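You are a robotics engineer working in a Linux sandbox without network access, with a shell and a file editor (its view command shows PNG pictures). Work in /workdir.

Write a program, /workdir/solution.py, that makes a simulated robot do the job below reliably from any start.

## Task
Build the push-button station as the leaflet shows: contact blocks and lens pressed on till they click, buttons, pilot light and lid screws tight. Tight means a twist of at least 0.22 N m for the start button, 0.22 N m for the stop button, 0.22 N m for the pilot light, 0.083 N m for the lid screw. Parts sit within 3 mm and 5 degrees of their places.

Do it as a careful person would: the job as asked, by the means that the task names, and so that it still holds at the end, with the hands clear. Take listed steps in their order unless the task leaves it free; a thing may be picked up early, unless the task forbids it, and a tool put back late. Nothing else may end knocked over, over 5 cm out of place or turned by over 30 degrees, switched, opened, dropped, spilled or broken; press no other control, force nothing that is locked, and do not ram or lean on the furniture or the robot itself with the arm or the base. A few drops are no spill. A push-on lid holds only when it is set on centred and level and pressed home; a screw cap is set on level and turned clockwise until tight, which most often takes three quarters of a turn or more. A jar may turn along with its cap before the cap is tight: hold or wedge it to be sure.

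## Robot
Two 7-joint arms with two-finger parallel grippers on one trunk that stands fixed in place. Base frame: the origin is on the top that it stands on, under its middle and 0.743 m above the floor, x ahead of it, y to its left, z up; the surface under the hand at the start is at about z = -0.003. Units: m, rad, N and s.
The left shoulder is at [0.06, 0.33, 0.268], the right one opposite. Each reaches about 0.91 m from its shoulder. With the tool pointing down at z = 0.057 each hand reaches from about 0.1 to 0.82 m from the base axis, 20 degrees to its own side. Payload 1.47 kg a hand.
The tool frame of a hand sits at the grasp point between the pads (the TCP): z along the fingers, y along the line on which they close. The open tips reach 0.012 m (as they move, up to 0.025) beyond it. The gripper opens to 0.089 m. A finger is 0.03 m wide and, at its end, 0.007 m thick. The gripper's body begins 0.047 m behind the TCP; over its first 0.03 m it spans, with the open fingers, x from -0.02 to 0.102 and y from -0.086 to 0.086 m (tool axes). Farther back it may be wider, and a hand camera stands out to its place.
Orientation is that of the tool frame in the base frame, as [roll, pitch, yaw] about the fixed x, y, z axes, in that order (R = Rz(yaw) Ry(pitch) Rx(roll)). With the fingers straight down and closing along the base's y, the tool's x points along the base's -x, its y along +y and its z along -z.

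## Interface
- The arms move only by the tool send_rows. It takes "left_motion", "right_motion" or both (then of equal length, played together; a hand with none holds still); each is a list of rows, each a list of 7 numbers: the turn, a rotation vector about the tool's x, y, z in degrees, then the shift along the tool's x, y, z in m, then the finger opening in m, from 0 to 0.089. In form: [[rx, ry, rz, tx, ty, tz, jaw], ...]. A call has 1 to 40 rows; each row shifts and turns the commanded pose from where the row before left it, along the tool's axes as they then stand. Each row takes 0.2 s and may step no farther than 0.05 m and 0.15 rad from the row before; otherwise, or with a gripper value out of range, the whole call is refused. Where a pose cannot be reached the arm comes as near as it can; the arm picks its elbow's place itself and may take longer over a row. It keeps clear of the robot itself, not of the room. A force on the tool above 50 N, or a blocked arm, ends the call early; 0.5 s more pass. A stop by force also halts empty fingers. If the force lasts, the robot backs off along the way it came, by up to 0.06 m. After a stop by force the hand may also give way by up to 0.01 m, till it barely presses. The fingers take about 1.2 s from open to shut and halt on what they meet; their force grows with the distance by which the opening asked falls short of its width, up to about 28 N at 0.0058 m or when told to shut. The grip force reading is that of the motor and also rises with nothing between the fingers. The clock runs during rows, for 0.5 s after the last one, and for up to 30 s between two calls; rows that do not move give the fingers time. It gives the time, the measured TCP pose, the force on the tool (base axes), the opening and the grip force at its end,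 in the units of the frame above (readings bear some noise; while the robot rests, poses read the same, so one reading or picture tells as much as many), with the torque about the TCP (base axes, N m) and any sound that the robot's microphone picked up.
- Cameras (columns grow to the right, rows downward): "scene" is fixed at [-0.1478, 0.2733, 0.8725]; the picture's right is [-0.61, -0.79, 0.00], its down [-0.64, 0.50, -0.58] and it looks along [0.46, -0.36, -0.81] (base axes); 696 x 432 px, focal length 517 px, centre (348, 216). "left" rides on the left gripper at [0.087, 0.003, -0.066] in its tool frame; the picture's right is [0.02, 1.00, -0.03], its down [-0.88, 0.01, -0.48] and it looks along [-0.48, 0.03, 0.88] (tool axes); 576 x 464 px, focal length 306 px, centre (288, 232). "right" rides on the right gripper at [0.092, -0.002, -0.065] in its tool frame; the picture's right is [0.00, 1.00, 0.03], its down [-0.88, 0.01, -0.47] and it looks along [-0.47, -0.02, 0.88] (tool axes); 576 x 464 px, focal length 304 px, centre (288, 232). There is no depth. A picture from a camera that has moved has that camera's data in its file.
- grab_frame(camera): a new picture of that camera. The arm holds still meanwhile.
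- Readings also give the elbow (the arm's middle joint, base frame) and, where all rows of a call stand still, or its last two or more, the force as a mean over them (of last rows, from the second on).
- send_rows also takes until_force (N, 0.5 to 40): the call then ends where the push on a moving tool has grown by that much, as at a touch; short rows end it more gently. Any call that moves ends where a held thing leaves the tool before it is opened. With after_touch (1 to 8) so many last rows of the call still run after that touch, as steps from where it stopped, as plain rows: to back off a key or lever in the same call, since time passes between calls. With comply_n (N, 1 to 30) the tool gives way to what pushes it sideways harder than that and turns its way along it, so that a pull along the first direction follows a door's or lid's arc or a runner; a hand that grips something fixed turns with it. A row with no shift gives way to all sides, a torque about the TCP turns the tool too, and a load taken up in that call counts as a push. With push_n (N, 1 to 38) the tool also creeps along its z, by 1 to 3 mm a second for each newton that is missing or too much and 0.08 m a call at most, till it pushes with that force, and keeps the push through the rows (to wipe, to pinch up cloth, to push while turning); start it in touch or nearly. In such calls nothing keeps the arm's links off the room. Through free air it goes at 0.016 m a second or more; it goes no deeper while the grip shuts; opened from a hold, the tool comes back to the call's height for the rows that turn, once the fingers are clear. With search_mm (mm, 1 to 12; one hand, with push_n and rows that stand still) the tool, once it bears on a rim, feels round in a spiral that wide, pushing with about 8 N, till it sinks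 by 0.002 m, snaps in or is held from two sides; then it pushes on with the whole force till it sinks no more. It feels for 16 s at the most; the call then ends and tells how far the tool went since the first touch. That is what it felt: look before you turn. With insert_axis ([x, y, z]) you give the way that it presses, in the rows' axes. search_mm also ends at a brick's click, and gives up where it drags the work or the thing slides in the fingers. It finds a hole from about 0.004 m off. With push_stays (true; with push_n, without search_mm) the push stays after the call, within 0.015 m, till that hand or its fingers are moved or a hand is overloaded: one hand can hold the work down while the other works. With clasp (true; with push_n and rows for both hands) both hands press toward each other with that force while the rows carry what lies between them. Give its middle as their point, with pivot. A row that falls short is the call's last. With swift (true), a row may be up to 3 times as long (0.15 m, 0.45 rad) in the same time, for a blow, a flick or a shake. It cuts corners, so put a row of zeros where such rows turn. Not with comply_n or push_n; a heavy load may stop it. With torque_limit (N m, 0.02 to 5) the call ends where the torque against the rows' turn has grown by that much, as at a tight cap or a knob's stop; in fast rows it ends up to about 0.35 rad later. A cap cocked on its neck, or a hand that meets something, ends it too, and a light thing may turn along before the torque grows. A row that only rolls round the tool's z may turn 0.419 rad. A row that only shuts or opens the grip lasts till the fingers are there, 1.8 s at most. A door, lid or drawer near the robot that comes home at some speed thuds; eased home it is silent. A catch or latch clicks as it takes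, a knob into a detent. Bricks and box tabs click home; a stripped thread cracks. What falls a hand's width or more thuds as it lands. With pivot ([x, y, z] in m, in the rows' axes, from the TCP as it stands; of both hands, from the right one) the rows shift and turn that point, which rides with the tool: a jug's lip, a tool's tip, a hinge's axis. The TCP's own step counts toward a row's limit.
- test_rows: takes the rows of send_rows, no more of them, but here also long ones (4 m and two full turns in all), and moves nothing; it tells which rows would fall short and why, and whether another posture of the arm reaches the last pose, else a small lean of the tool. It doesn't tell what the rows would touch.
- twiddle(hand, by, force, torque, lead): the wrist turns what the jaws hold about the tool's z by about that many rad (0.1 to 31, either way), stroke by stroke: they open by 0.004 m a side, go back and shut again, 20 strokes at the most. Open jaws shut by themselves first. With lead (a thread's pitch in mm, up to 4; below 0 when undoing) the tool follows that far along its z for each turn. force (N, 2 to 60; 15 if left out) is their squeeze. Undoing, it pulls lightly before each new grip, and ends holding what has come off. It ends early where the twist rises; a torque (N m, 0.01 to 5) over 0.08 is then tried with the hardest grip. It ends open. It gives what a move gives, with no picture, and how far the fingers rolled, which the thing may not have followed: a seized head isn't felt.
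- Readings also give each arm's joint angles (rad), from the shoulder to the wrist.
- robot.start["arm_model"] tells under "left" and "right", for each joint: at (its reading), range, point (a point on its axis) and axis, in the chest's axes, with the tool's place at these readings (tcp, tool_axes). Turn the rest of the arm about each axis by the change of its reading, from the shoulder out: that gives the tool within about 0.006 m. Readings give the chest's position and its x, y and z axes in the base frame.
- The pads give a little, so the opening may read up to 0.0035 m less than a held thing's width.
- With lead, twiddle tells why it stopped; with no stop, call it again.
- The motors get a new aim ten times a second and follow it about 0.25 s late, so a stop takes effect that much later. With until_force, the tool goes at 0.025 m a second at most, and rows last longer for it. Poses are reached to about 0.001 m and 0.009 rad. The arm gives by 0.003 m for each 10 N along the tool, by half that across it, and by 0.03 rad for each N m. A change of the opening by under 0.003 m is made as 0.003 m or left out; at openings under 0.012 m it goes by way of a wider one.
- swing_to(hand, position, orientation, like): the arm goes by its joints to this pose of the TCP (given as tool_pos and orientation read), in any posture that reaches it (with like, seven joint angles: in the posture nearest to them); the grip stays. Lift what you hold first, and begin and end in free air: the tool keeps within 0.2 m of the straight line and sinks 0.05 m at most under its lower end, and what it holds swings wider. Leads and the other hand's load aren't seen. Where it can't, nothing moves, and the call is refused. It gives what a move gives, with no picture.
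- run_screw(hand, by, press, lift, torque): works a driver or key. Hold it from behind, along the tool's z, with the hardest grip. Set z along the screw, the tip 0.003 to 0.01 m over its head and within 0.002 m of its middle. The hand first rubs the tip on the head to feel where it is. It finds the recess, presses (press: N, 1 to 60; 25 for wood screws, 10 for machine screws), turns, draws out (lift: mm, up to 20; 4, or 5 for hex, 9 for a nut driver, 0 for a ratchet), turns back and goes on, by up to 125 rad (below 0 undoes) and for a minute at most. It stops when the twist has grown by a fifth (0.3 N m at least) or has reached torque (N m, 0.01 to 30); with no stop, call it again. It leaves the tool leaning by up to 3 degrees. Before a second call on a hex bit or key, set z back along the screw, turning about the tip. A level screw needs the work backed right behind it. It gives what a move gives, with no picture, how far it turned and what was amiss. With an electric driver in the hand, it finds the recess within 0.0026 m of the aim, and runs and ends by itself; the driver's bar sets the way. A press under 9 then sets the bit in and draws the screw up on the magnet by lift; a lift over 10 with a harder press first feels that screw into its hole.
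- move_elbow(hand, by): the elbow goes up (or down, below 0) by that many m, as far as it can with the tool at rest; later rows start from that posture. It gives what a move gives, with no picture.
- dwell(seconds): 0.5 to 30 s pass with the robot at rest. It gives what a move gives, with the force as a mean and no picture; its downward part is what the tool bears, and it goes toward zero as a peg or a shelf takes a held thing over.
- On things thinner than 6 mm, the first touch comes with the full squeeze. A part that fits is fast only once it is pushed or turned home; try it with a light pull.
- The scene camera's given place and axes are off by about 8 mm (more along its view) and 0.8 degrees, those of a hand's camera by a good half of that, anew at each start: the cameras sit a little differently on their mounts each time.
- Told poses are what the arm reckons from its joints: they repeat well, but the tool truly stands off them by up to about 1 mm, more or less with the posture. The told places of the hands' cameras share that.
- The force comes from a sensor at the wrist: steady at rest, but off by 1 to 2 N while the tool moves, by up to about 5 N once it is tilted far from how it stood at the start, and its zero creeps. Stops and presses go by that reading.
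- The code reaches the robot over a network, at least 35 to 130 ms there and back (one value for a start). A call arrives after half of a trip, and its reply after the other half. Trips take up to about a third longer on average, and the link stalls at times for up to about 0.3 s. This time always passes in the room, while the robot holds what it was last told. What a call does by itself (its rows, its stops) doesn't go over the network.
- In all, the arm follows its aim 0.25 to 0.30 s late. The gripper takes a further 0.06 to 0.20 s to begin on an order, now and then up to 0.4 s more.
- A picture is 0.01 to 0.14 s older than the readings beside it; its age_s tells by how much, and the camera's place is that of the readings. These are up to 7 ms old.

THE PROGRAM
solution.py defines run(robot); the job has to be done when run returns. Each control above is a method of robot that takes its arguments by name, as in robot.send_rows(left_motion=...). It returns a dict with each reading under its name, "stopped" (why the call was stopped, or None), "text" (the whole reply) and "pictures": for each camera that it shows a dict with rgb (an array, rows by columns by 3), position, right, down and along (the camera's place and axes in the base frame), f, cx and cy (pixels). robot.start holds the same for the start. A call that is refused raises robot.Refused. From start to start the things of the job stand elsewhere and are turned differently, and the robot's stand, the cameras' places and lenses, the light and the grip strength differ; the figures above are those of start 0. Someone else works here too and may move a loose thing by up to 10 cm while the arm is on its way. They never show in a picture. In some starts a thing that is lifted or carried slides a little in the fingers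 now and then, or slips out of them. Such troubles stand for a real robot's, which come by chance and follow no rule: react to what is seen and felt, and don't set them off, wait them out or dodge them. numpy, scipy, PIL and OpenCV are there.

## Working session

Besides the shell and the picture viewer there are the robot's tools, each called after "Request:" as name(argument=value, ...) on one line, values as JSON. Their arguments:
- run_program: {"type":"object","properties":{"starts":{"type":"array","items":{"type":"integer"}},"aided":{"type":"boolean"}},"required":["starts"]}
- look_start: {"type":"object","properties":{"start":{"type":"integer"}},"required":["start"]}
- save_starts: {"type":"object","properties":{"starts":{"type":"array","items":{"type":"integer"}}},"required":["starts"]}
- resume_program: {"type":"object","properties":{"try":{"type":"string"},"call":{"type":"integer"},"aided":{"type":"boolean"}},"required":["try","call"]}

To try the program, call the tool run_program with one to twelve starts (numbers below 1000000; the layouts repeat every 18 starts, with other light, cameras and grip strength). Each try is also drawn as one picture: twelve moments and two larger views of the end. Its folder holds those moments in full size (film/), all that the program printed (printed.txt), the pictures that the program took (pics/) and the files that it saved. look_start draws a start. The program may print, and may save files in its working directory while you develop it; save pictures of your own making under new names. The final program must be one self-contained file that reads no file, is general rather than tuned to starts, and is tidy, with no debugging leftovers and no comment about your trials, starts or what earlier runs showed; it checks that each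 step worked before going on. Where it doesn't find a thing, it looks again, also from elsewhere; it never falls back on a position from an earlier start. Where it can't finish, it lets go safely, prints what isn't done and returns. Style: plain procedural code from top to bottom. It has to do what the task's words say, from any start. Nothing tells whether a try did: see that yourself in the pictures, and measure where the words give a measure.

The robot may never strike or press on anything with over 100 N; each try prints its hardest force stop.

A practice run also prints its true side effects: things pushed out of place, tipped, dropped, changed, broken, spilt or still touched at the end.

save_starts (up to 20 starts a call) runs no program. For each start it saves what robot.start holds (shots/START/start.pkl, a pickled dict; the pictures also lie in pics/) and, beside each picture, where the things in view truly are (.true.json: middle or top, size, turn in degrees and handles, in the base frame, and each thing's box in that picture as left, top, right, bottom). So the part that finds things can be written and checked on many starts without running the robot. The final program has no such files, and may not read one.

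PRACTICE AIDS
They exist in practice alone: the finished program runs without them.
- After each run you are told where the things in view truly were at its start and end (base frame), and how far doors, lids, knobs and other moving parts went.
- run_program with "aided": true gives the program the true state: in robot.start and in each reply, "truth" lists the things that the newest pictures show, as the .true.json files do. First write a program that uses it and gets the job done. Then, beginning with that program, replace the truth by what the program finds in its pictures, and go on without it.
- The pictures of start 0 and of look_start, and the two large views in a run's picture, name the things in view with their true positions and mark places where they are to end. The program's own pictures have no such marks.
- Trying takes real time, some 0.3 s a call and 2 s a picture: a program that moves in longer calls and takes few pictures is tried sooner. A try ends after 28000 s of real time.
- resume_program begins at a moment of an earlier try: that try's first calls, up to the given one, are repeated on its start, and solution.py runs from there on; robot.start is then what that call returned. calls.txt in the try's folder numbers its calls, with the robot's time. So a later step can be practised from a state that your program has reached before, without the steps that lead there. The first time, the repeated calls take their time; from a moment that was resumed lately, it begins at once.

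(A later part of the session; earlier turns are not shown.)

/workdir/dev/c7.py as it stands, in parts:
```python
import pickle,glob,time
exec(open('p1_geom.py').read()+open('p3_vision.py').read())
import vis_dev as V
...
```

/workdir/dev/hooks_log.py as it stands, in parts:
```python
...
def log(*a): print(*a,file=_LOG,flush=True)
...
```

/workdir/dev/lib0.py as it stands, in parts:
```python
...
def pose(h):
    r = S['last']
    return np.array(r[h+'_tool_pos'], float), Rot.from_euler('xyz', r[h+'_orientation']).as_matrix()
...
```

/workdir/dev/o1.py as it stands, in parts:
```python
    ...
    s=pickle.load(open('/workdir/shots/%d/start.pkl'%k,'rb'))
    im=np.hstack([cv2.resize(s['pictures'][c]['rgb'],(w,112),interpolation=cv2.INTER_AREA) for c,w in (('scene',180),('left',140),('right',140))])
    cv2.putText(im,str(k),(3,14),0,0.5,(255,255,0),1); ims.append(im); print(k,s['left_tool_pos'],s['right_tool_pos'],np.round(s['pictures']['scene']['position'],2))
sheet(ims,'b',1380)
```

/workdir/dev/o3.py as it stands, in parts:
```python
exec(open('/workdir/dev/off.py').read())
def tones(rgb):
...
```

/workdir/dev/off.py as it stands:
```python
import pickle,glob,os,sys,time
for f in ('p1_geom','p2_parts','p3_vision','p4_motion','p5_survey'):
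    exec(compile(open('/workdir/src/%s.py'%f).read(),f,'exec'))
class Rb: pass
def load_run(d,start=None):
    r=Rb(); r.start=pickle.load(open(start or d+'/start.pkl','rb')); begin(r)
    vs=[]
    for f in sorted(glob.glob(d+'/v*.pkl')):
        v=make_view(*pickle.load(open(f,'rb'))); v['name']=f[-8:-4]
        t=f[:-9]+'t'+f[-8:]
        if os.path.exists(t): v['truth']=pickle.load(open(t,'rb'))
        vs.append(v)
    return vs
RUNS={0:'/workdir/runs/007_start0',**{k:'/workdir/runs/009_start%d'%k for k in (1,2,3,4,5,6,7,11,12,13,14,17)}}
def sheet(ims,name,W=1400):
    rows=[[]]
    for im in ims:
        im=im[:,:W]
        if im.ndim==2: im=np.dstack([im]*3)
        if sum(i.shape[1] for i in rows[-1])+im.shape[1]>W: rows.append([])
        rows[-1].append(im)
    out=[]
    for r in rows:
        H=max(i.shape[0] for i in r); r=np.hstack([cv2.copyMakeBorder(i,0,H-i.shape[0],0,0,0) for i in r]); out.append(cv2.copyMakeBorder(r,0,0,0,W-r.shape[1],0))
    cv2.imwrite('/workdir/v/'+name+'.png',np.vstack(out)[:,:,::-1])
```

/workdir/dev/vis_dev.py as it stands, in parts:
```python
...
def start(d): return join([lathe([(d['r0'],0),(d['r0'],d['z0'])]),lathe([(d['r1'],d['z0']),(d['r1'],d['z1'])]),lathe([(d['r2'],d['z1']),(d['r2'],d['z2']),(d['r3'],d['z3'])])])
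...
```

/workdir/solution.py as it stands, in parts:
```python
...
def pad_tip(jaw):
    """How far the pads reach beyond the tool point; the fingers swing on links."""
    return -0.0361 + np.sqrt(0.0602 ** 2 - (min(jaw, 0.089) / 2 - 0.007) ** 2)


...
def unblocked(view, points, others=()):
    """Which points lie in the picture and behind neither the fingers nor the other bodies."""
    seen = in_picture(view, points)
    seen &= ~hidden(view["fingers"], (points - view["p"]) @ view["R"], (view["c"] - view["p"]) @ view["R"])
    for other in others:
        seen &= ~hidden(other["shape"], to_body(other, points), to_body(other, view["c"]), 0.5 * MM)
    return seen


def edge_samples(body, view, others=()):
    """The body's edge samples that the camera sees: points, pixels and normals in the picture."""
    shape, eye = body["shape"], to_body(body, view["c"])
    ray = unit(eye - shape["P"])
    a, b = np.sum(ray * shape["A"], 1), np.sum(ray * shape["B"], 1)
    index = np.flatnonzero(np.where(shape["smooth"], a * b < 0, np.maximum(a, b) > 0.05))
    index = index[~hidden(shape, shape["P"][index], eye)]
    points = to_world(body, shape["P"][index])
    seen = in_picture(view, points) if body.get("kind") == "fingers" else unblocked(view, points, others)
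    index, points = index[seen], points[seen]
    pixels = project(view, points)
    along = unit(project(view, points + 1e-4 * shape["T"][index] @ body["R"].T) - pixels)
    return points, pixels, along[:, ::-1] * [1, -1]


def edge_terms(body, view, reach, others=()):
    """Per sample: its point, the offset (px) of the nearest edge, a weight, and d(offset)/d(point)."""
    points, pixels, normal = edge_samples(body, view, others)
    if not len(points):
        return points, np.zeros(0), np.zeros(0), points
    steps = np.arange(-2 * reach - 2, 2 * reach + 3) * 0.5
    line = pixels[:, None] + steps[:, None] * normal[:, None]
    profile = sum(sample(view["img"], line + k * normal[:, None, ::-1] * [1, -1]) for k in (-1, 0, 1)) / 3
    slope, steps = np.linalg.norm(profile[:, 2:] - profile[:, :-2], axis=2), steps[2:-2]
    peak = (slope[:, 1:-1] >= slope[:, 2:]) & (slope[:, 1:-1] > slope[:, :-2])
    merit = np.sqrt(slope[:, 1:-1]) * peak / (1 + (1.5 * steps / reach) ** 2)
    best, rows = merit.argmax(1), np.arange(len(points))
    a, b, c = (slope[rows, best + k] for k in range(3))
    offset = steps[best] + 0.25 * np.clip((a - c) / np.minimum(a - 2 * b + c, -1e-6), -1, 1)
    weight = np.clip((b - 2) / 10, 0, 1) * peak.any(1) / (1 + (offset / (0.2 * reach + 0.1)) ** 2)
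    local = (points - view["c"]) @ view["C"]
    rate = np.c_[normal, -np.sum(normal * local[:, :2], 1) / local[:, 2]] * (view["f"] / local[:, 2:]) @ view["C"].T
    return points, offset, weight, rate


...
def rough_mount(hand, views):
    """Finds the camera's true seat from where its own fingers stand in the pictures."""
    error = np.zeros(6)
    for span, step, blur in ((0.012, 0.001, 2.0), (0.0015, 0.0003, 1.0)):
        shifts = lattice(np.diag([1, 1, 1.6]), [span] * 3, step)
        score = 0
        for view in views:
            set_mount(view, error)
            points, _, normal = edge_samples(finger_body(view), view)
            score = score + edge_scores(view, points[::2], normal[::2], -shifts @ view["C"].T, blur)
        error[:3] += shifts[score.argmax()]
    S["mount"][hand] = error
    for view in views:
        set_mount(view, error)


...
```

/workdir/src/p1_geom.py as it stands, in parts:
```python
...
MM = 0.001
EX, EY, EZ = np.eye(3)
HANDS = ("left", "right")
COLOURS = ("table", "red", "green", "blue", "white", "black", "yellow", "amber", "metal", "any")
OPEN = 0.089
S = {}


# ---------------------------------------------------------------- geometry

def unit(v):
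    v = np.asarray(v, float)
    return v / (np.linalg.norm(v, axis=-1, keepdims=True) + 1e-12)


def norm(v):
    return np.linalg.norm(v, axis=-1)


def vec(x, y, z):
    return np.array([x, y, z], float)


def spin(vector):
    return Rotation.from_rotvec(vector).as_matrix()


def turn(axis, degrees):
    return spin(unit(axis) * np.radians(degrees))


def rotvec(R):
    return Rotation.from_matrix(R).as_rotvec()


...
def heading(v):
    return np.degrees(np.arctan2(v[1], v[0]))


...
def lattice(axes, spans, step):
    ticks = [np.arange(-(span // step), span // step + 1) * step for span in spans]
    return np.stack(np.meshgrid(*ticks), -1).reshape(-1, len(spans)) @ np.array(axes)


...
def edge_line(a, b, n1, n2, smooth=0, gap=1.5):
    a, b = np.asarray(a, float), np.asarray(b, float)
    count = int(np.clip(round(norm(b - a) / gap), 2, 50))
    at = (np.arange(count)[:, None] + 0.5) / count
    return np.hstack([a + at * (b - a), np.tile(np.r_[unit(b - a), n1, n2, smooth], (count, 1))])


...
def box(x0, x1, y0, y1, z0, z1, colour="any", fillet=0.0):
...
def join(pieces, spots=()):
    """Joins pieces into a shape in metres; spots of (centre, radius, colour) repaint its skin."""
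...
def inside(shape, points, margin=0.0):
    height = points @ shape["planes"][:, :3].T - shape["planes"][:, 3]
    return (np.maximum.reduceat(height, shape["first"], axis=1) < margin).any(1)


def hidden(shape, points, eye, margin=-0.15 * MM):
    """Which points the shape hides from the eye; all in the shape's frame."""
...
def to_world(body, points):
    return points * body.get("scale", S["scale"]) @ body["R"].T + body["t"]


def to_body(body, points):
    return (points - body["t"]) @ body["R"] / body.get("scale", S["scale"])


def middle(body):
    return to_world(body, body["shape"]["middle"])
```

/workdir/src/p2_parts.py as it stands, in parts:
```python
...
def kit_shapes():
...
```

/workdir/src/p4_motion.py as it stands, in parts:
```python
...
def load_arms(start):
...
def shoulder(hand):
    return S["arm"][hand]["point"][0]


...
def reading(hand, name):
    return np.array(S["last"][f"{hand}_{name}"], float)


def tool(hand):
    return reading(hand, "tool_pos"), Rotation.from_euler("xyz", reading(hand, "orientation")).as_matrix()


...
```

```bash
cd /workdir/src && cat > p3_vision.py <<'EOF'

# ---------------------------------------------------------------- pictures

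def pad_tip(jaw):
    """How far the pads reach beyond the tool point; the fingers swing on links."""
    return -0.0361 + np.sqrt(0.0602 ** 2 - (min(jaw, OPEN) / 2 - 0.007) ** 2)


def finger_solids(jaw):
    w, t = jaw / MM / 2, pad_tip(jaw) / MM
    return join([box(-16.5, 16.5, k * (w - 0.6), k * (w + 8), t - 45, t + 1.5) for k in (1, -1)]
                + [box(-9, 9, k * w, k * (w + 15), t - 45, t - 13) for k in (1, -1)]
                + [box(-19, 19, k * (w - 3), k * (w + 32), t - 90, t - 36) for k in (1, -1)])


def finger_body(view):
    """The sharp edges of the fingers that stand in a hand's picture."""
    w, t = view["jaw"] / MM / 2, pad_tip(view["jaw"]) / MM
    solids, edges = [], []
    for k in (1, -1):
        out, pad = k * EY, k * (w + 0.12)
        edges += [edge_line((-11, pad, t), (11, pad, t), -out, EZ, gap=0.6),
                  edge_line((-14.6, pad, t - 35), (-14.6, pad, t - 3), -out, -EX, gap=1),
                  edge_line((14.6, pad, t - 35), (14.6, pad, t - 3), -out, EX, gap=2),
                  edge_line((15.7, k * (w + 7.05), t - 13), (15.7, k * (w + 7.05), t - 1.5), out, EX, gap=0.5),
                  edge_line((15.7, k * (w + 2.17), t - 35), (15.7, k * (w + 2.17), t - 2), -out, EX, gap=2),
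                  edge_line((15.7, k * (w + 3.2), t - 0.9), (15.7, k * (w + 6.2), t - 0.9), EZ, EX, gap=0.3)]
        solids += box(-14, 14, k * (w + 0.5), k * (w + 6.5), t - 45, t - 0.8)[0]
    shape = join([(solids, np.vstack(edges), np.zeros((0, 7)))])
    return {"kind": "fingers", "shape": shape, "R": view["R"], "t": view["p"], "scale": 1.0}


def make_view(picture, hand, pose, jaw):
    """A hand's picture with its camera and the fingers that stand in it."""
    axes = spin(rotvec(np.array([picture["right"], picture["down"], picture["along"]]).T))
    view = {"rgb": np.ascontiguousarray(picture["rgb"], np.uint8), "hand": hand, "jaw": jaw, "p": pose[0], "R": pose[1],
            "f": picture["f"], "mid": np.array([picture["cx"], picture["cy"]]) - 0.5,
            "told": (np.array(picture["position"], float), axes), "fingers": finger_solids(jaw)}
    view["soft"] = cv2.GaussianBlur(view["rgb"].astype(np.float32), (0, 0), 0.6)
    set_mount(view, S["mount"][hand])
    return view


def set_mount(view, error):
    place, axes = view["told"]
    view["c"], view["C"] = place + axes @ error[:3], axes @ spin(error[3:])


def project(view, points):
    local = (points - view["c"]) @ view["C"]
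    return local[..., :2] / np.maximum(local[..., 2:], 1e-3) * view["f"] + view["mid"]


def sample(image, pixels, mode=cv2.INTER_LINEAR):
    """The image at these pixels; any number of them in any arrangement."""
    flat = pixels.reshape(-1, 2).astype(np.float32)
    grid = np.resize(flat, (len(flat) // 1024 + 1, 1024, 2))
    values = cv2.remap(image, grid, None, mode, borderMode=cv2.BORDER_REPLICATE)
    return values.reshape((-1,) + image.shape[2:])[:len(flat)].reshape(pixels.shape[:-1] + image.shape[2:])


def in_picture(view, points, border=5):
    pixels = project(view, points)
    return ((pixels > border) & (pixels < np.array(view["rgb"].shape[1::-1]) - 1 - border)).all(-1)


def unblocked(view, points, others=()):
    """Which points lie in the picture and behind neither the fingers nor the other bodies."""
    seen = in_picture(view, points)
    seen &= ~hidden(view["fingers"], (points - view["p"]) @ view["R"], (view["c"] - view["p"]) @ view["R"])
    for other in others:
        seen &= ~hidden(other["shape"], to_body(other, points), to_body(other, view["c"]), 0.3 * MM)
    return seen


def tones(view):
    """Per pixel: red over green, blue over green and brightness, as logarithms."""
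    light = np.log(cv2.GaussianBlur(view["soft"], (0, 0), 0.6) + 6)
    return np.dstack([light[..., 0] - light[..., 1], light[..., 2] - light[..., 1], light.mean(2)])


def bit(colour):
    return 1 << COLOURS.index(colour)


def paint(view):
    """Per pixel, one bit for each colour that it could be; the bare table serves as the standard."""
    if "paint" in view:
        return view["paint"]
    tone = tones(view) - np.r_[S["tint"][view["hand"]], 0].astype(np.float32)
    off_table = norm(tone[..., :2])
    tone[..., 2] -= np.median(tone[..., 2][off_table < max(0.06, np.percentile(off_table, 3))])
    a, b, light = tone[..., 0] - 0.15, tone[..., 1] - 0.04, tone[..., 2]
    strength, hue = np.hypot(a, b), np.degrees(np.arctan2(b, a))
    table = (off_table < 0.075) & (light > -0.9) & (light < 0.4)
    rules = {"table": table, "any": strength >= 0, "white": (strength < 0.16) & (light > -0.15) & ~table,
             "black": (strength < 0.2) & (light < -0.2) & ~table | (light < -1.1), "metal": (strength < 0.16) & ~table}
    for colour, (low, high, least) in HUES.items():
        rules[colour] = (hue > low) & (hue < high) & (strength > least)
    view["paint"] = sum(mask.astype(np.uint16) * bit(colour) for colour, mask in rules.items()) * beside_fingers(view)
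    return view["paint"]


def beside_fingers(view):
    height, width = view["rgb"].shape[:2]
    pixels = np.dstack(np.meshgrid(np.arange(3, width, 6), np.arange(3, height, 6))).reshape(-1, 2)
    far = np.c_[(pixels - view["mid"]) / view["f"], np.ones(len(pixels))] @ view["C"].T * 0.3 + view["c"]
    covered = hidden(view["fingers"], (far - view["p"]) @ view["R"], (view["c"] - view["p"]) @ view["R"])
    return cv2.resize(np.uint8(~covered).reshape(-1, len(range(3, width, 6))), (width, height))


# ---------------------------------------------------------------- fitting shapes to pictures

def edge_samples(body, view, others=(), outline=False, most=1500):
    """The body's edge samples that the camera sees: points, pixels and normals in the picture."""
    shape, eye = body["shape"], to_body(body, view["c"])
    ray = unit(eye - shape["P"])
    a, b = np.sum(ray * shape["A"], 1), np.sum(ray * shape["B"], 1)
    index = np.flatnonzero(np.where(shape["smooth"] | outline, a * b < 0, np.maximum(a, b) > 0.05))
    index = index[::len(index) // most + 1]
    index = index[~hidden(shape, shape["P"][index], eye)]
    points = to_world(body, shape["P"][index])
    seen = in_picture(view, points) if body["kind"] == "fingers" else unblocked(view, points, others)
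    index, points = index[seen], points[seen]
    pixels = project(view, points)
    along = unit(project(view, points + 1e-4 * shape["T"][index] @ body["R"].T) - pixels)
    return points, pixels, along[:, ::-1] * [1, -1]


def skin_samples(body, view, others=(), most=300):
    """The body's coloured skin samples that the camera sees: points, colour bits and weights."""
    shape, eye = body["shape"], to_body(body, view["c"])
    facing = np.sum(unit(eye - shape["skin"]) * shape["normal"], 1)
    index = np.flatnonzero((facing > 0.3) & (shape["colour"] != COLOURS.index("any")))
    index = index[::len(index) // most + 1]
    index = index[~hidden(shape, shape["skin"][index], eye)]
    index = index[unblocked(view, to_world(body, shape["skin"][index]), others)]
    colour = shape["colour"][index]
    weight = facing[index] / np.sqrt(np.bincount(colour, facing[index])[colour])
    return to_world(body, shape["skin"][index]), 1 << colour, weight / (weight.sum() + 1e-9)


def colour_scores(view, skin, shifts):
    """The share of the skin samples that meet their colour after each of the shifts."""
    points, bits, weight = skin
    return (sample(paint(view), project(view, points + shifts[:, None]), cv2.INTER_NEAREST) & bits > 0) @ weight


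def edge_scores(view, points, normal, shifts, blur):
    """How well the edge samples meet the picture's edges, in place and direction, after each shift."""
    if blur not in view:
        soft = cv2.GaussianBlur(view["soft"], (0, 0), blur)
        gx, gy = (cv2.Sobel(soft, cv2.CV_32F, k, 1 - k) * (blur + 0.5) / 8 for k in (1, 0))
        field = np.dstack([np.sum(gx * gx - gy * gy, 2), np.sum(2 * gx * gy, 2)])
        strength = np.sqrt(norm(field))[..., None] + 1e-6
        view[blur] = field / (strength * (strength + 12))
    field = sample(view[blur], project(view, points + shifts[:, None]))
    double = np.c_[normal[:, 0] ** 2 - normal[:, 1] ** 2, 2 * normal[:, 0] * normal[:, 1]]
    return np.maximum(np.sum(field * double, 2), -0.1).sum(1) / (len(points) + 3)


def edge_terms(body, view, reach, others=(), outline=False):
    """Per sample: its point, the offset (px) of the nearest edge, a weight, and d(offset)/d(point)."""
    points, pixels, normal = edge_samples(body, view, others, outline)
    steps = np.arange(-2 * reach - 2, 2 * reach + 3) * 0.5
    line = pixels[:, None] + steps[:, None] * normal[:, None]
    profile = sum(sample(view["soft"], line + k * normal[:, None, ::-1] * [1, -1]) for k in (-1, 0, 1)) / 3
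    slope, steps = norm(profile[:, 2:] - profile[:, :-2]), steps[2:-2]
    peak = (slope[:, 1:-1] >= slope[:, 2:]) & (slope[:, 1:-1] > slope[:, :-2])
    merit = np.sqrt(slope[:, 1:-1]) * peak / (1 + (1.5 * steps / reach) ** 2)
    best, rows = merit.argmax(1), np.arange(len(points))
    a, b, c = (slope[rows, best + k] for k in range(3))
    offset = steps[best] + 0.25 * np.clip((a - c) / np.minimum(a - 2 * b + c, -1e-6), -1, 1)
    weight = np.clip((b - 2) / 10, 0, 1) * peak.any(1) / (1 + (offset / (0.2 * reach + 0.1)) ** 2)
    local = (points - view["c"]) @ view["C"]
    rate = np.c_[normal, -np.sum(normal * local[:, :2], 1) / local[:, 2]] * (view["f"] / local[:, 2:]) @ view["C"].T
    return points, offset, weight, rate


def refine(body, views, freedom, others=(), frame=np.eye(3), reaches=(4, 3, 2, 2, 1)):
    """A copy of the body fitted to the views; freedom is its leeway along and about the frame's axes."""
    body, stiffness, total = dict(body), np.diag(2 / np.square(freedom)), np.zeros(6)
    for reach in reaches:
        hessian, gradient, centre = stiffness.copy(), -stiffness @ total, middle(body)
        for view in views:
            points, offset, weight, rate = edge_terms(body, view, reach, others)
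            jacobian = np.c_[rate @ frame, np.cross(points - centre, rate) @ frame]
            hessian += jacobian.T @ (jacobian * weight[:, None])
            gradient += jacobian.T @ (weight * offset)
        step = np.linalg.solve(hessian, gradient)
        total += step
        swing = spin(frame @ step[3:])
        body["t"], body["R"] = centre + frame @ step[:3] + swing @ (body["t"] - centre), swing @ body["R"]
    return body


def judge(body, views, others=()):
    """From 0 to 1: how well the body's edges and colours agree with the views."""
    marks = [0.0]
    for view in views:
        weight = edge_terms(body, view, 3, others)[2]
        colour = colour_scores(view, skin_samples(body, view, others), np.zeros((1, 3)))[0]
        marks.append(weight.sum() / (len(weight) + 3) * colour)
    return sum(marks) / max(len(views), 1)


def best_shift(body, views, shifts, blur, others=()):
    """The shift after which the body agrees best with the views, and how well."""
    score = np.zeros(len(shifts))
    for view in views:
        points, _, normal = edge_samples(body, view, others, most=120)
        colour = colour_scores(view, skin_samples(body, view, others, 80), shifts)
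        score += (edge_scores(view, points, normal, shifts, blur) + 0.3) * colour
    return shifts[score.argmax()], score.max()


def rough_mount(hand, views):
    """Finds the camera's true seat from where its own fingers stand in the pictures."""
    error = np.zeros(6)
    for span, step, blur in ((0.012, 0.001, 2.0), (0.0015, 0.0003, 1.0)):
        shifts = lattice(np.diag([1, 1, 1.6]), [span] * 3, step)
        score = 0
        for view in views:
            set_mount(view, error)
            points, _, normal = edge_samples(finger_body(view), view, most=200)
            score = score + edge_scores(view, points, normal, -shifts @ view["C"].T, blur)
        error[:3] += shifts[score.argmax()]
    S["mount"][hand] = error


def fine_mounts(views, bodies, reaches=(4, 3, 3, 2, 2, 1, 1)):
    """Fits the cameras' seats, the kit's scale and the poses of upright bodies to all the views."""
    size = 13 + 4 * len(bodies)
    fingers = [finger_body(view) for view in views]
    for reach in reaches:
        hessian, gradient = np.diag([1e4] * 12 + [10.0] * (size - 12)), np.zeros(size)
        for view, own in zip(views, fingers):
            first = 6 * HANDS.index(view["hand"])
            for k, body in enumerate(bodies + [own]):
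                points, offset, weight, rate = edge_terms(body, view, reach)
                jacobian = np.zeros((len(points), size))
                jacobian[:, first:first + 6] = -np.c_[rate, np.cross(points - view["c"], rate)].reshape(-1, 2, 3).dot(
                    view["C"]).reshape(-1, 6)
                if body is not own:
                    arm = points - body["t"]
                    jacobian[:, 12] = np.sum(rate * arm, 1) / S["scale"]
                    jacobian[:, 13 + 4 * k:17 + 4 * k] = np.c_[rate, np.cross(arm, rate)[:, 2]]
                hessian += jacobian.T @ (jacobian * weight[:, None])
                gradient += jacobian.T @ (weight * offset)
        step = np.linalg.solve(hessian, gradient)
        S["scale"] += step[12]
        for hand, change in zip(HANDS, step[:12].reshape(2, 6)):
            S["mount"][hand] = S["mount"][hand] + change
        for body, change in zip(bodies, step[13:].reshape(-1, 4)):
            body["t"], body["R"] = body["t"] + change[:3], spin(EZ * change[3]) @ body["R"]
        for view in views:
            set_mount(view, S["mount"][view["hand"]])

EOF
python - <<'EOF'
s=open('p1_geom.py').read()
s=s.replace('''"amber", "metal", "any")
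''','''"amber", "wood", "metal", "any")
HUES = {"red": (-35, 25, 0.4), "amber": (-80, -36, 0.45), "yellow": (-100, -66, 0.5), "green": (-175, -115, 0.35),
        "blue": (90, 150, 0.3), "wood": (-90, -20, 0.25)}
''')
open('p1_geom.py','w').write(s)
s=open('p2_parts.py').read()
s+='''
def resting_ways(kind):
    """The turns from upright in which a part can lie on the table, the likeliest first."""
    flat, side, over = turn(EY, 90), turn(EX, 90), turn(EY, 180)
    ways = {"block": [flat, np.eye(3), side], "screw": [turn(EY, 80)], "stop button": [turn(EY, 80), np.eye(3)],
            "button": [np.eye(3), flat, over], "grommet": [np.eye(3), flat, side], "plate": [np.eye(3), over],
            "lens": [np.eye(3), flat, over], "lid": [np.eye(3)], "base": [np.eye(3)]}
    return ways.get(kind) or ways[family(kind)]


def family(kind):
    return kind.split()[-1]


def resting(kind, R, place):
    """A body of this kind with these axes that lies on the table with its middle over the place."""
    body = {"kind": kind, "shape": S["shapes"][kind], "R": R, "t": np.zeros(3)}
    lowest = 0 if R[2, 2] > 0.999 else to_world(body, body["shape"]["cloud"])[:, 2].min()
    body["t"] = vec(*(place[:2] - middle(body)[:2]), S["table"] - lowest)
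    return body

'''
open('p2_parts.py','w').write(s)
EOF
cat > p5_survey.py <<'EOF'

# ---------------------------------------------------------------- maps of the table

def cell_points(z=0.0):
    return np.dstack(np.meshgrid(np.arange(MAP_SIZE[0]), np.arange(MAP_SIZE[1]), [0])) * CELL + vec(*MAP_CORNER, z)


def on_map(view, image, z):
    """The image as it falls on the map's cells at this height."""
    camera = np.array([[view["f"], 0, view["mid"][0]], [0, view["f"], view["mid"][1]], [0, 0, 1]]) @ view["C"].T
    warp = camera @ np.c_[EX * CELL, EY * CELL, vec(*MAP_CORNER, z) - view["c"]]
    ahead = warp[2, 0] * np.arange(MAP_SIZE[0]) + warp[2, 1] * np.arange(MAP_SIZE[1])[:, None] + warp[2, 2] > 0
    return cv2.warpPerspective(image, warp, MAP_SIZE, flags=cv2.INTER_NEAREST | cv2.WARP_INVERSE_MAP) * ahead


def cell_of(points):
    index = np.clip(np.round((points[..., :2] - MAP_CORNER) / CELL).astype(int), 0, np.array(MAP_SIZE) - 1)
    return index[..., 1], index[..., 0]


def disc(cells):
    return cv2.getStructuringElement(cv2.MORPH_ELLIPSE, (2 * cells + 1, 2 * cells + 1))


def plain_patches(view):
    """Labels the smooth patches whose tint is near the table's; the wall is one of them."""
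    tone = cv2.GaussianBlur(tones(view), (0, 0), 1.2)
    slope = np.hypot(*(cv2.Sobel(tone[..., 2], cv2.CV_32F, k, 1 - k) for k in (0, 1))) / 8
    plain = (norm(tone[..., :2] - S["tint"][view["hand"]]) < 0.15) & (slope < 0.014) & (paint(view) > 0)
    return cv2.connectedComponents(cv2.erode(np.uint8(plain), disc(2)), connectivity=4, ltype=cv2.CV_16U)[1]


def find_wall(view):
    """Adds the view to the evidence and draws the line that best parts the table from the wall."""
    patches = on_map(view, plain_patches(view), S["table"])
    points = cell_points()
    patches[norm(points - view["c"])  > 0.9] = 0
    bare = on_map(view, paint(view), S["table"]) & bit("table") > 0
    on_table = np.bincount(patches[S["sure"] & bare], minlength=patches.max() + 1) > 150
    S["evidence"] += np.where(on_table[patches], 1.0 * bare, -1.0) * (patches > 0)
    S["sure"] |= S["evidence"] > 1.5
    points, evidence = points[::4, ::4].reshape(-1, 3), S["evidence"][::4, ::4].ravel()
    gain, best = np.where(evidence > 0, -4.0, np.sign(-evidence)), -np.inf
    for azimuth in range(-80, 81):
        normal = turn(EZ, azimuth)[:, 0]
        beyond = np.cumsum(np.bincount(np.clip((points @ normal) // 0.005, 0, 300).astype(int), gain)[::-1])[::-1]
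        if beyond.max() > best:
            best, S["wall"] = beyond.max(), (normal, 0.005 * beyond.argmax())


def carve(view):
    """Lowers the height map wherever the view looks through to the bare table."""
    bare = cv2.erode(np.uint8(paint(view) & bit("table") > 0), disc(1))
    for height in LAYERS:
        clear = on_map(view, bare, S["table"] + height) > 0
        S["height"][clear] = np.minimum(S["height"][clear], height)


def colour_votes(views, colour, z):
    """Per cell, the share of the views that show this colour at this height."""
    votes, seen = np.zeros((2,) + MAP_SIZE[::-1], np.float32)
    for view in views:
        flat = on_map(view, paint(view), z)
        votes += flat & bit(colour) > 0
        seen += flat > 0
    return votes / np.maximum(seen, 1), seen


# ---------------------------------------------------------------- finding parts

def views_of(point, views, most):
    """The nearest views that have the point in sight."""
    showing = [view for view in views if unblocked(view, point + lattice([EX, EY], [0.01] * 2, 0.01)).all()]
    return sorted(showing, key=lambda view: norm(view["c"] - point))[:most]


def main_colour(kind):
    marks = {"base": "black", "lid": "yellow", "lens": "amber", "screw": "metal", "start": "green", "stop": "red",
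             "pilot": "white"}
    return marks.get(kind.split()[0], kind.split()[0])


def likely_places(kind, way, views, allowed):
    """Where patches of the kind's colour and size show in the views."""
    body = resting(kind, way, np.zeros(3))
    shape = body["shape"]
    marked = (shape["colour"] == COLOURS.index(main_colour(kind))) & ((shape["normal"] @ way.T)[:, 2] > 0.5)
    top = to_world(body, shape["skin"][marked] if marked.any() else shape["skin"])
    votes = colour_votes(views, main_colour(kind), np.median(top[:, 2]))[0] * allowed
    width = max(0.7 * np.sqrt(top[:, :2].var(0).sum()) / CELL, 1.5)
    soft = cv2.GaussianBlur(votes, (0, 0), width)
    halo = cv2.GaussianBlur(votes, (0, 0), 2.5 * width)
    peaks = (soft == cv2.dilate(soft, disc(int(width)))) & (soft > 0.1) & (halo < 0.75 * soft)
    return cell_points(middle(body)[2])[peaks][np.argsort(-(soft - halo)[peaks])]


def search(kind, way, place, views, span=None, others=()):
    """The best fit of a part that rests this way near the place, with its mark."""
    size = norm(np.ptp(S["shapes"][kind]["cloud"], axis=0))
    span = span or 0.006 + 0.15 * size
    shifts = lattice([EX, EY], [span] * 2, max(span / 9, 1.2 * MM))
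    is_round = family(kind) in ("button", "lens", "screw") and abs(way[2, 2]) > 0.99
    trials = []
    for yaw in np.arange(0, 1 if is_round else 360, 4 if size > 0.1 else 12):
        body = resting(kind, turn(EZ, yaw) @ way, place)
        shift, score = best_shift(body, views, shifts, 2.0, others)
        trials.append((score, {**body, "t": body["t"] + shift}))
    scores = np.array([score for score, _ in trials])
    peaks = np.flatnonzero((scores >= np.roll(scores, 1)) & (scores >= np.roll(scores, -1)))
    fits = [refine(trials[k][1], views, ON_TABLE, others) for k in peaks[np.argsort(-scores[peaks])][:4]]
    return max(({**fit, "mark": judge(fit, views, others)} for fit in fits), key=lambda fit: fit["mark"])


def overlap(a, b):
    """The larger share of either body's outline points that lie within the other."""
    return max(inside(one["shape"], to_body(one, to_world(two, two["shape"]["cloud"][::5])), 1.5 * MM).mean()
               for one, two in ((a, b), (b, a)))


def sightings(kind, way, views, allowed, most):
    found = []
    for place in likely_places(kind, way, views, allowed)[:most]:
        near = views_of(place, views, 3)
        if near:
            found.append(search(kind, way, place, near))
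    return found


# ---------------------------------------------------------------- looking around

def snap(hand):
    picture = S["robot"].grab_frame(camera=hand)["pictures"][hand]
    return make_view(picture, hand, tool(hand), float(reading(hand, "width")))


def camera_pose(hand, target, distance, R):
    """The tool pose with these axes whose camera has the target in its middle."""
    place, along = S["camera"][hand]
    return target - R @ (place + distance * along), R


def learn_tint(hand, views):
    """The table's tint in this hand's camera, from the ground between the shoulders and the hands."""
    points = cell_points(S["table"])[S["sure"]][::20]
    seen = np.vstack([sample(tones(view), project(view, points[unblocked(view, points)]))[:, :2] for view in views])
    tint = np.median(seen, 0)
    for radius in (0.15, 0.08, 0.06):
        tint = np.median(seen[norm(seen - tint) < max(radius, np.percentile(norm(seen - tint), 10))], 0)
    S["tint"][hand] = tint


def begin(robot):
    S.update(robot=robot, last=robot.start, scale=1.0, table=-0.005, parts=[], working="left", camera={}, aim={},
             tint={}, jaw={hand: OPEN for hand in HANDS}, mount={hand: np.zeros(6) for hand in HANDS},
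             shapes=kit_shapes(), height=np.full(MAP_SIZE[::-1], 0.28, np.float32), evidence=np.zeros(MAP_SIZE[::-1]))
    load_arms(robot.start)
    corners = []
    for hand in HANDS:
        picture, (p, R) = robot.start["pictures"][hand], tool(hand)
        S["camera"][hand] = ((picture["position"] - p) @ R, picture["along"] @ R)
        corners += [shoulder(hand) * [1, 0.6, 0] + 0.04 * EX, 0.75 * p]
    home = cv2.convexHull(np.int32(cell_of(np.array(corners))[::-1]).T.copy())
    S["sure"] = cv2.fillConvexPoly(np.zeros(MAP_SIZE[::-1], np.uint8), home, 1) > 0

EOF
python - <<'EOF'
s=open('p1_geom.py').read()
s=s.replace('''OPEN = 0.089
''','''OPEN = 0.089
CELL, MAP_CORNER, MAP_SIZE = 0.002, np.array([-0.15, -0.9]), (640, 900)
LAYERS = np.r_[0:0.06:0.005, 0.06:0.28:0.015]
ON_TABLE = (0.01, 0.01, 0.0003, 0.003, 0.003, 0.3)
''')
open('p1_geom.py','w').write(s)
EOF
cat > ../dev/o4.py <<'EOF'
exec(open('/workdir/dev/off.py').read())
ims=[]
for k,d in RUNS.items():
    vs=load_run(d); st=S['robot'].start
    sv=[make_view(st['pictures'][h],h,tool(h),0.089) for h in HANDS]
    out=[]
    t=time.time()
    for h in HANDS: learn_tint(h,[v for v in vs if v['hand']==h])
    for i,v in enumerate(sv+[v for v in vs if v['jaw']>0.07]):
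        find_wall(v); out.append('%d/%.2f'%(heading(S['wall'][0]),S['wall'][1]))
        if i==1: e0=S['evidence'].copy()
        carve(v)
    print(k,out[1],out[2],out[6],out[-1],round(time.time()-t,1))
    f=lambda a: cv2.resize(np.ascontiguousarray(np.swapaxes(a,0,1)[::-1,::-1]),None,fx=0.172,fy=0.172,interpolation=cv2.INTER_AREA)
    ims+=[f(np.uint8(np.clip(128+e*60,0,255))) for e in (e0,S['evidence'])]+[f(np.uint8(np.sqrt(S['height']/0.28)*255))]
sheet(ims,'a')
EOF
python ../dev/o4.py
```

```text
0 0/0.80 0/0.80 0/0.80 0/0.80 4.0
1 -26/0.49 -26/0.49 -23/0.54 0/0.74 3.7
2 11/0.76 11/0.76 11/0.75 4/0.71 3.7
3 40/0.39 46/0.31 50/0.26 36/0.47 3.7
4 -38/0.47 -38/0.47 -79/0.00 16/0.69 4.0
5 38/0.21 21/0.48 32/0.32 8/0.66 3.9
6 45/0.27 13/0.59 26/0.45 14/0.57 3.7
7 -40/0.38 -40/0.38 36/0.31 18/0.65 3.6
11 56/0.46 56/0.46 51/0.55 50/0.57 2.7
12 -79/0.00 -79/0.00 -79/0.00 5/0.68 3.6
13 5/0.80 5/0.80 6/0.79 6/0.79 3.5
14 -1/0.47 -8/0.53 10/0.43 11/0.65 3.6
17 0/0.79 0/0.79 0/0.78 0/0.78 3.5
```

View /workdir/v/a.png

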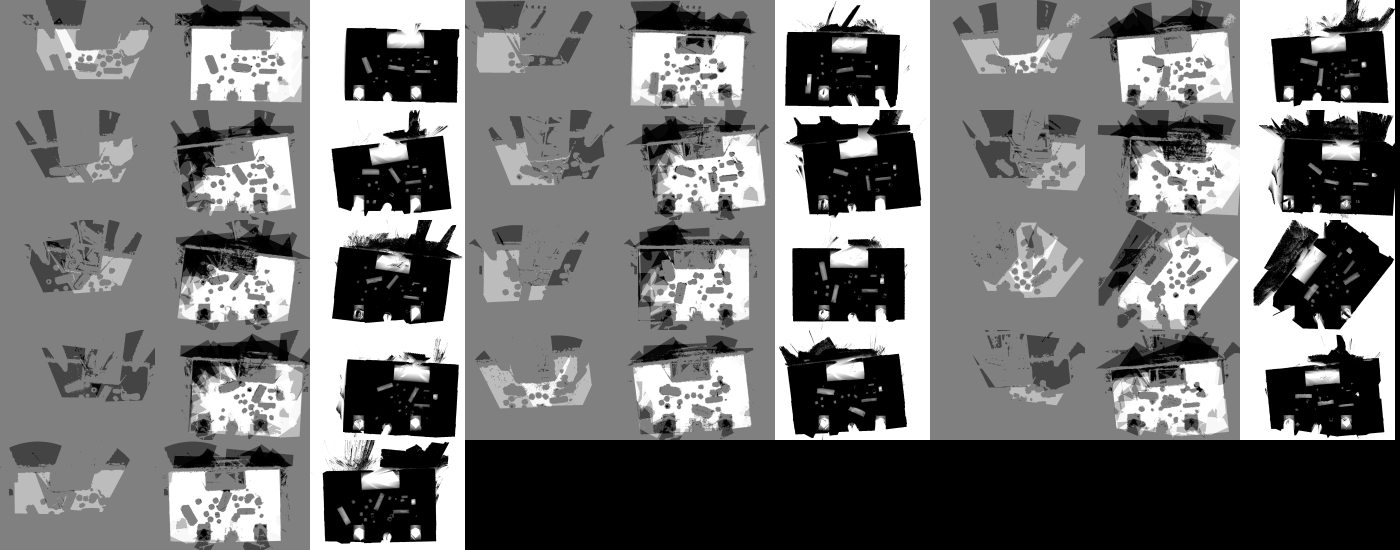

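```bash
cd /workdir/src && python - <<'EOF'
s=open('p5_survey.py').read()
a=s.index('def plain_patches'); b=s.index('def carve')
s=s[:a]+'''def plain_patches(view):
    """Labels the smooth patches whose tint is near the table's; the wall is one of them."""
    tone = cv2.GaussianBlur(tones(view), (0, 0), 2)
    slope = np.hypot(*(cv2.Sobel(tone[..., 2], cv2.CV_32F, k, 1 - k) for k in (0, 1))) / 8
    plain = (norm(tone[..., :2] - S["tint"][view["hand"]]) < 0.15) & (slope < 0.013) & (paint(view) > 0)
    return cv2.connectedComponents(cv2.erode(np.uint8(plain), disc(3)), connectivity=4, ltype=cv2.CV_16U)[1]


def find_wall(view):
    """Adds the view to the evidence and draws the line that best parts the table from the wall."""
    points, patches = cell_points(), on_map(view, plain_patches(view), S["table"])
    patches[norm(points - view["c"]) > 1.0] = 0
    bare = on_map(view, paint(view), S["table"]) & bit("table") > 0
    count = patches.max() + 1
    on_table = np.bincount(patches[S["sure"] & bare], minlength=count) > 150
    on_wall = ~on_table & (np.bincount(patches[~bare], minlength=count) > 1500)
    S["evidence"] += (patches > 0) * (1.0 * (on_table[patches] & bare) - (on_wall[patches] & ~bare))
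    S["sure"] |= S["evidence"] > 0
    points, evidence = points[::4, ::4].reshape(-1, 3), S["evidence"][::4, ::4].ravel()
    gain, best = np.where(evidence > 0, -4.0, np.sign(-evidence)), 200
    for azimuth in range(-80, 81):
        normal = turn(EZ, azimuth)[:, 0]
        beyond = np.cumsum(np.bincount(np.clip((points @ normal) // 0.005, 0, 300).astype(int), gain)[::-1])[::-1]
        if beyond.max() > best:
            best, S["wall"] = beyond.max(), (normal, 0.005 * beyond.argmax())


'''+s[b:]
s=s.replace('shapes=kit_shapes(),','wall=(EX, 0.55), shapes=kit_shapes(),')
open('p5_survey.py','w').write(s)
EOF
python ../dev/o4.py
```

```text
0 -2/0.82 -2/0.82 -1/0.81 -1/0.81 3.9
1 -4/0.73 -4/0.73 -1/0.73 -1/0.74 3.9
2 14/0.78 14/0.78 14/0.76 12/0.75 3.9
3 4/0.76 4/0.76 5/0.75 5/0.75 4.0
4 0/0.55 0/0.55 0/0.55 0/0.55 3.7
5 -3/0.80 -3/0.80 14/0.84 -1/0.77 3.7
6 -5/0.74 -5/0.74 -6/0.74 -6/0.74 3.6
7 0/0.80 0/0.80 0/0.80 0/0.80 3.7
11 0/0.55 42/0.69 49/0.58 49/0.58 2.7
12 -79/0.00 -79/0.00 -19/0.57 -2/0.77 4.0
13 2/0.82 2/0.82 5/0.80 5/0.80 4.0
14 -31/0.67 -31/0.67 2/0.71 3/0.73 3.9
17 -1/0.80 -1/0.80 0/0.79 0/0.80 3.9
```

View /workdir/v/a.png

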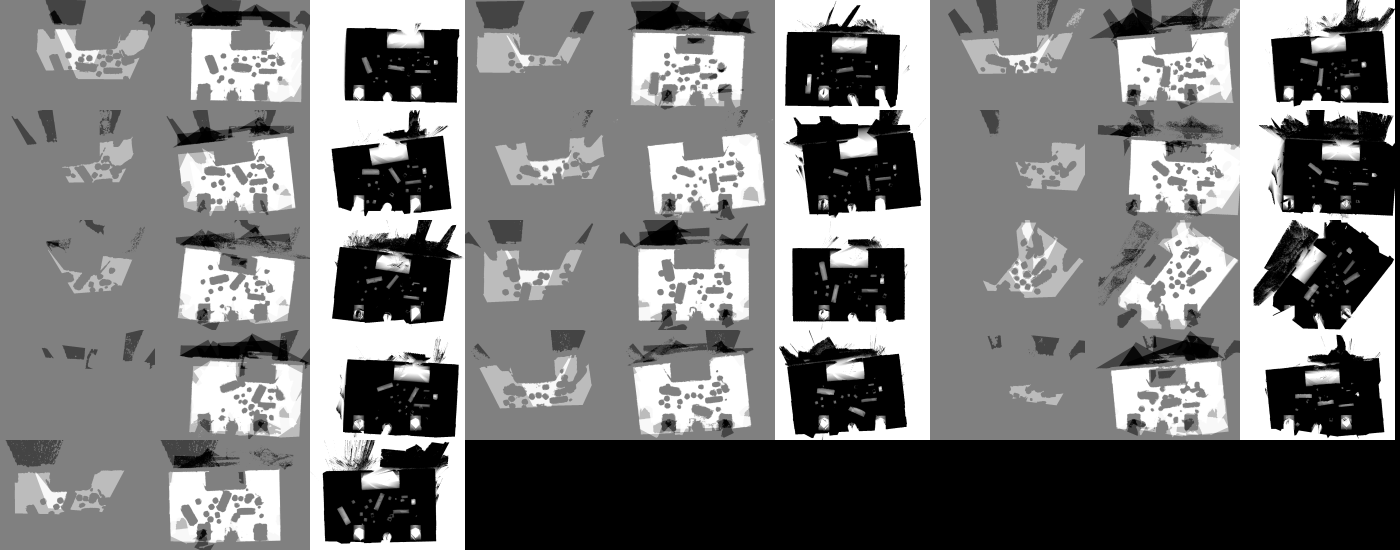

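```bash
cd /workdir/src && python - <<'EOF'
s=open('p5_survey.py').read()
a=s.index('def find_wall'); b=s.index('def carve')
s=s[:a]+'''def find_wall(views):
    """Grows the known table top; the wall rises at that edge of it which has plain surface beyond."""
    points, plain = cell_points(), np.zeros(MAP_SIZE[::-1], bool)
    for view in views + views:
        if "patches" not in view:
            view["patches"] = on_map(view, plain_patches(view), S["table"]) * (norm(points - view["c"]) < 1.0)
            view["bare"] = on_map(view, paint(view), S["table"]) & bit("table") > 0
        patches = view["patches"]
        on_table = np.bincount(patches[S["top"] & view["bare"]], minlength=patches.max() + 1) > 150
        S["top"] |= on_table[patches] & view["bare"] & (patches > 0)
        plain |= patches > 0
    top, plain = (points[::3, ::3][mask[::3, ::3]] for mask in (S["top"], plain))
    best = -1
    for azimuth in range(-75, 76):
        normal = turn(EZ, azimuth)[:, 0]
        edge = np.percentile(top @ normal, 99.8)
        score = np.sum(top @ normal > edge - 0.05) * (50 + np.sum(np.abs(plain @ normal - edge - 0.1) < 0.08))
        if score > best:
            best, S["wall"] = score, (normal, edge + 0.01)


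'''+s[b:]
s=s.replace('S["sure"]','S["top"]').replace(', evidence=np.zeros(MAP_SIZE[::-1])','')
open('p5_survey.py','w').write(s)
EOF
cat > ../dev/o4.py <<'EOF'
exec(open('/workdir/dev/off.py').read())
for k,d in RUNS.items():
    vs=load_run(d); st=S['robot'].start
    sv=[make_view(st['pictures'][h],h,tool(h),0.089) for h in HANDS]
    out=[]
    t=time.time()
    for h in HANDS: learn_tint(h,[v for v in vs if v['hand']==h])
    L,R=[[v for v in vs if v['jaw']>0.07 and v['hand']==h] for h in HANDS]
    for use in (sv,sv+L[-3:]+R[-3:],sv+L+R):
        find_wall(use); out.append('%d/%.2f'%(heading(S['wall'][0]),S['wall'][1]))
    print(k,out,round(time.time()-t,1))
EOF
python ../dev/o4.py
```

```text
0 ['0/0.80', '0/0.80', '0/0.80'] 1.5
1 ['-3/0.72', '-3/0.72', '-1/0.74'] 1.4
2 ['15/0.77', '14/0.77', '14/0.77'] 1.3
3 ['5/0.73', '6/0.73', '6/0.75'] 1.4
4 ['5/0.77', '5/0.77', '6/0.78'] 1.4
5 ['-1/0.77', '-1/0.77', '-5/1.06'] 1.4
6 ['-4/0.74', '-5/0.74', '-6/0.75'] 1.4
7 ['0/0.78', '0/0.79', '0/0.80'] 1.4
11 ['57/0.44', '50/0.55', '51/0.55'] 1.1
12 ['0/0.35', '-2/0.75', '-2/0.77'] 1.4
13 ['6/0.79', '7/0.79', '6/0.79'] 1.3
14 ['-16/0.56', '6/0.72', '5/0.72'] 1.3
17 ['1/0.77', '0/0.77', '0/0.78'] 1.3
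```

```bash
cd /workdir/src && python - <<'EOF'
s=open('p5_survey.py').read()
a=s.index('def find_wall'); b=s.index('    best = -1\n')
s=s[:a]+'''def find_wall(views):
    """Grows the known table top; the wall rises at that edge of it which has plain surface beyond."""
    points, top = cell_points(), S["home"]
    patches = [on_map(view, plain_patches(view), S["table"]) * (norm(points - view["c"]) < 1.0) for view in views]
    bare = [on_map(view, paint(view), S["table"]) & bit("table") > 0 for view in views]
    plain = sum(labels > 0 for labels in patches)
    for _ in range(4):
        votes = 0
        for labels, mask in zip(patches, bare):
            known = np.bincount(labels[top & mask], minlength=labels.max() + 1) / (np.bincount(labels.ravel()) + 1)
            votes = votes + ((known > 0.04)[labels] & mask & (labels > 0))
        top = S["home"] | (votes > 0.5 * plain)
    S["top"] = top
    top, plain = (points[::3, ::3][mask[::3, ::3]] for mask in (top, plain > 0))
'''+s[b:]
s=s.replace('''cell_points(S["table"])[S["top"]]''','''cell_points(S["table"])[S["home"]]''').replace('''S["top"] = cv2.fill''','''S["home"] = cv2.fill''')
open('p5_survey.py','w').write(s)
s=open('../dev/o4.py').read()
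s=s.replace("for k,d in","ims=[]\nf=lambda a: cv2.resize(np.ascontiguousarray(np.swapaxes(a,0,1)[::-1,::-1]),None,fx=0.172,fy=0.172,interpolation=cv2.INTER_AREA)\nfor k,d in").replace("S['wall'][1]))\n","S['wall'][1])); ims.append(f(np.uint8(S['top']*150+100*(cell_points()@S['wall'][0]>S['wall'][1]))))\n")+"sheet(ims,'a')\n"
open('../dev/o4.py','w').write(s)
EOF
python ../dev/o4.py
```

```text
0 ['-2/0.82', '0/0.80', '0/0.80'] 2.2
1 ['2/0.35', '-3/0.72', '-1/0.74'] 2.0
2 ['2/0.30', '14/0.77', '14/0.77'] 2.0
3 ['-3/0.33', '6/0.73', '6/0.75'] 2.0
4 ['11/0.30', '5/0.77', '6/0.78'] 2.0
5 ['-10/0.35', '-1/0.77', '-1/0.78'] 2.0
6 ['-5/0.74', '-5/0.74', '-6/0.75'] 2.0
7 ['-54/0.23', '0/0.79', '0/0.80'] 2.0
11 ['-15/0.35', '51/0.55', '51/0.55'] 1.6
12 ['0/0.35', '-2/0.75', '-2/0.77'] 2.0
13 ['0/0.27', '7/0.79', '6/0.79'] 1.9
14 ['-19/0.40', '-64/0.70', '5/0.72'] 1.9
17 ['9/0.35', '0/0.77', '0/0.78'] 1.9
```

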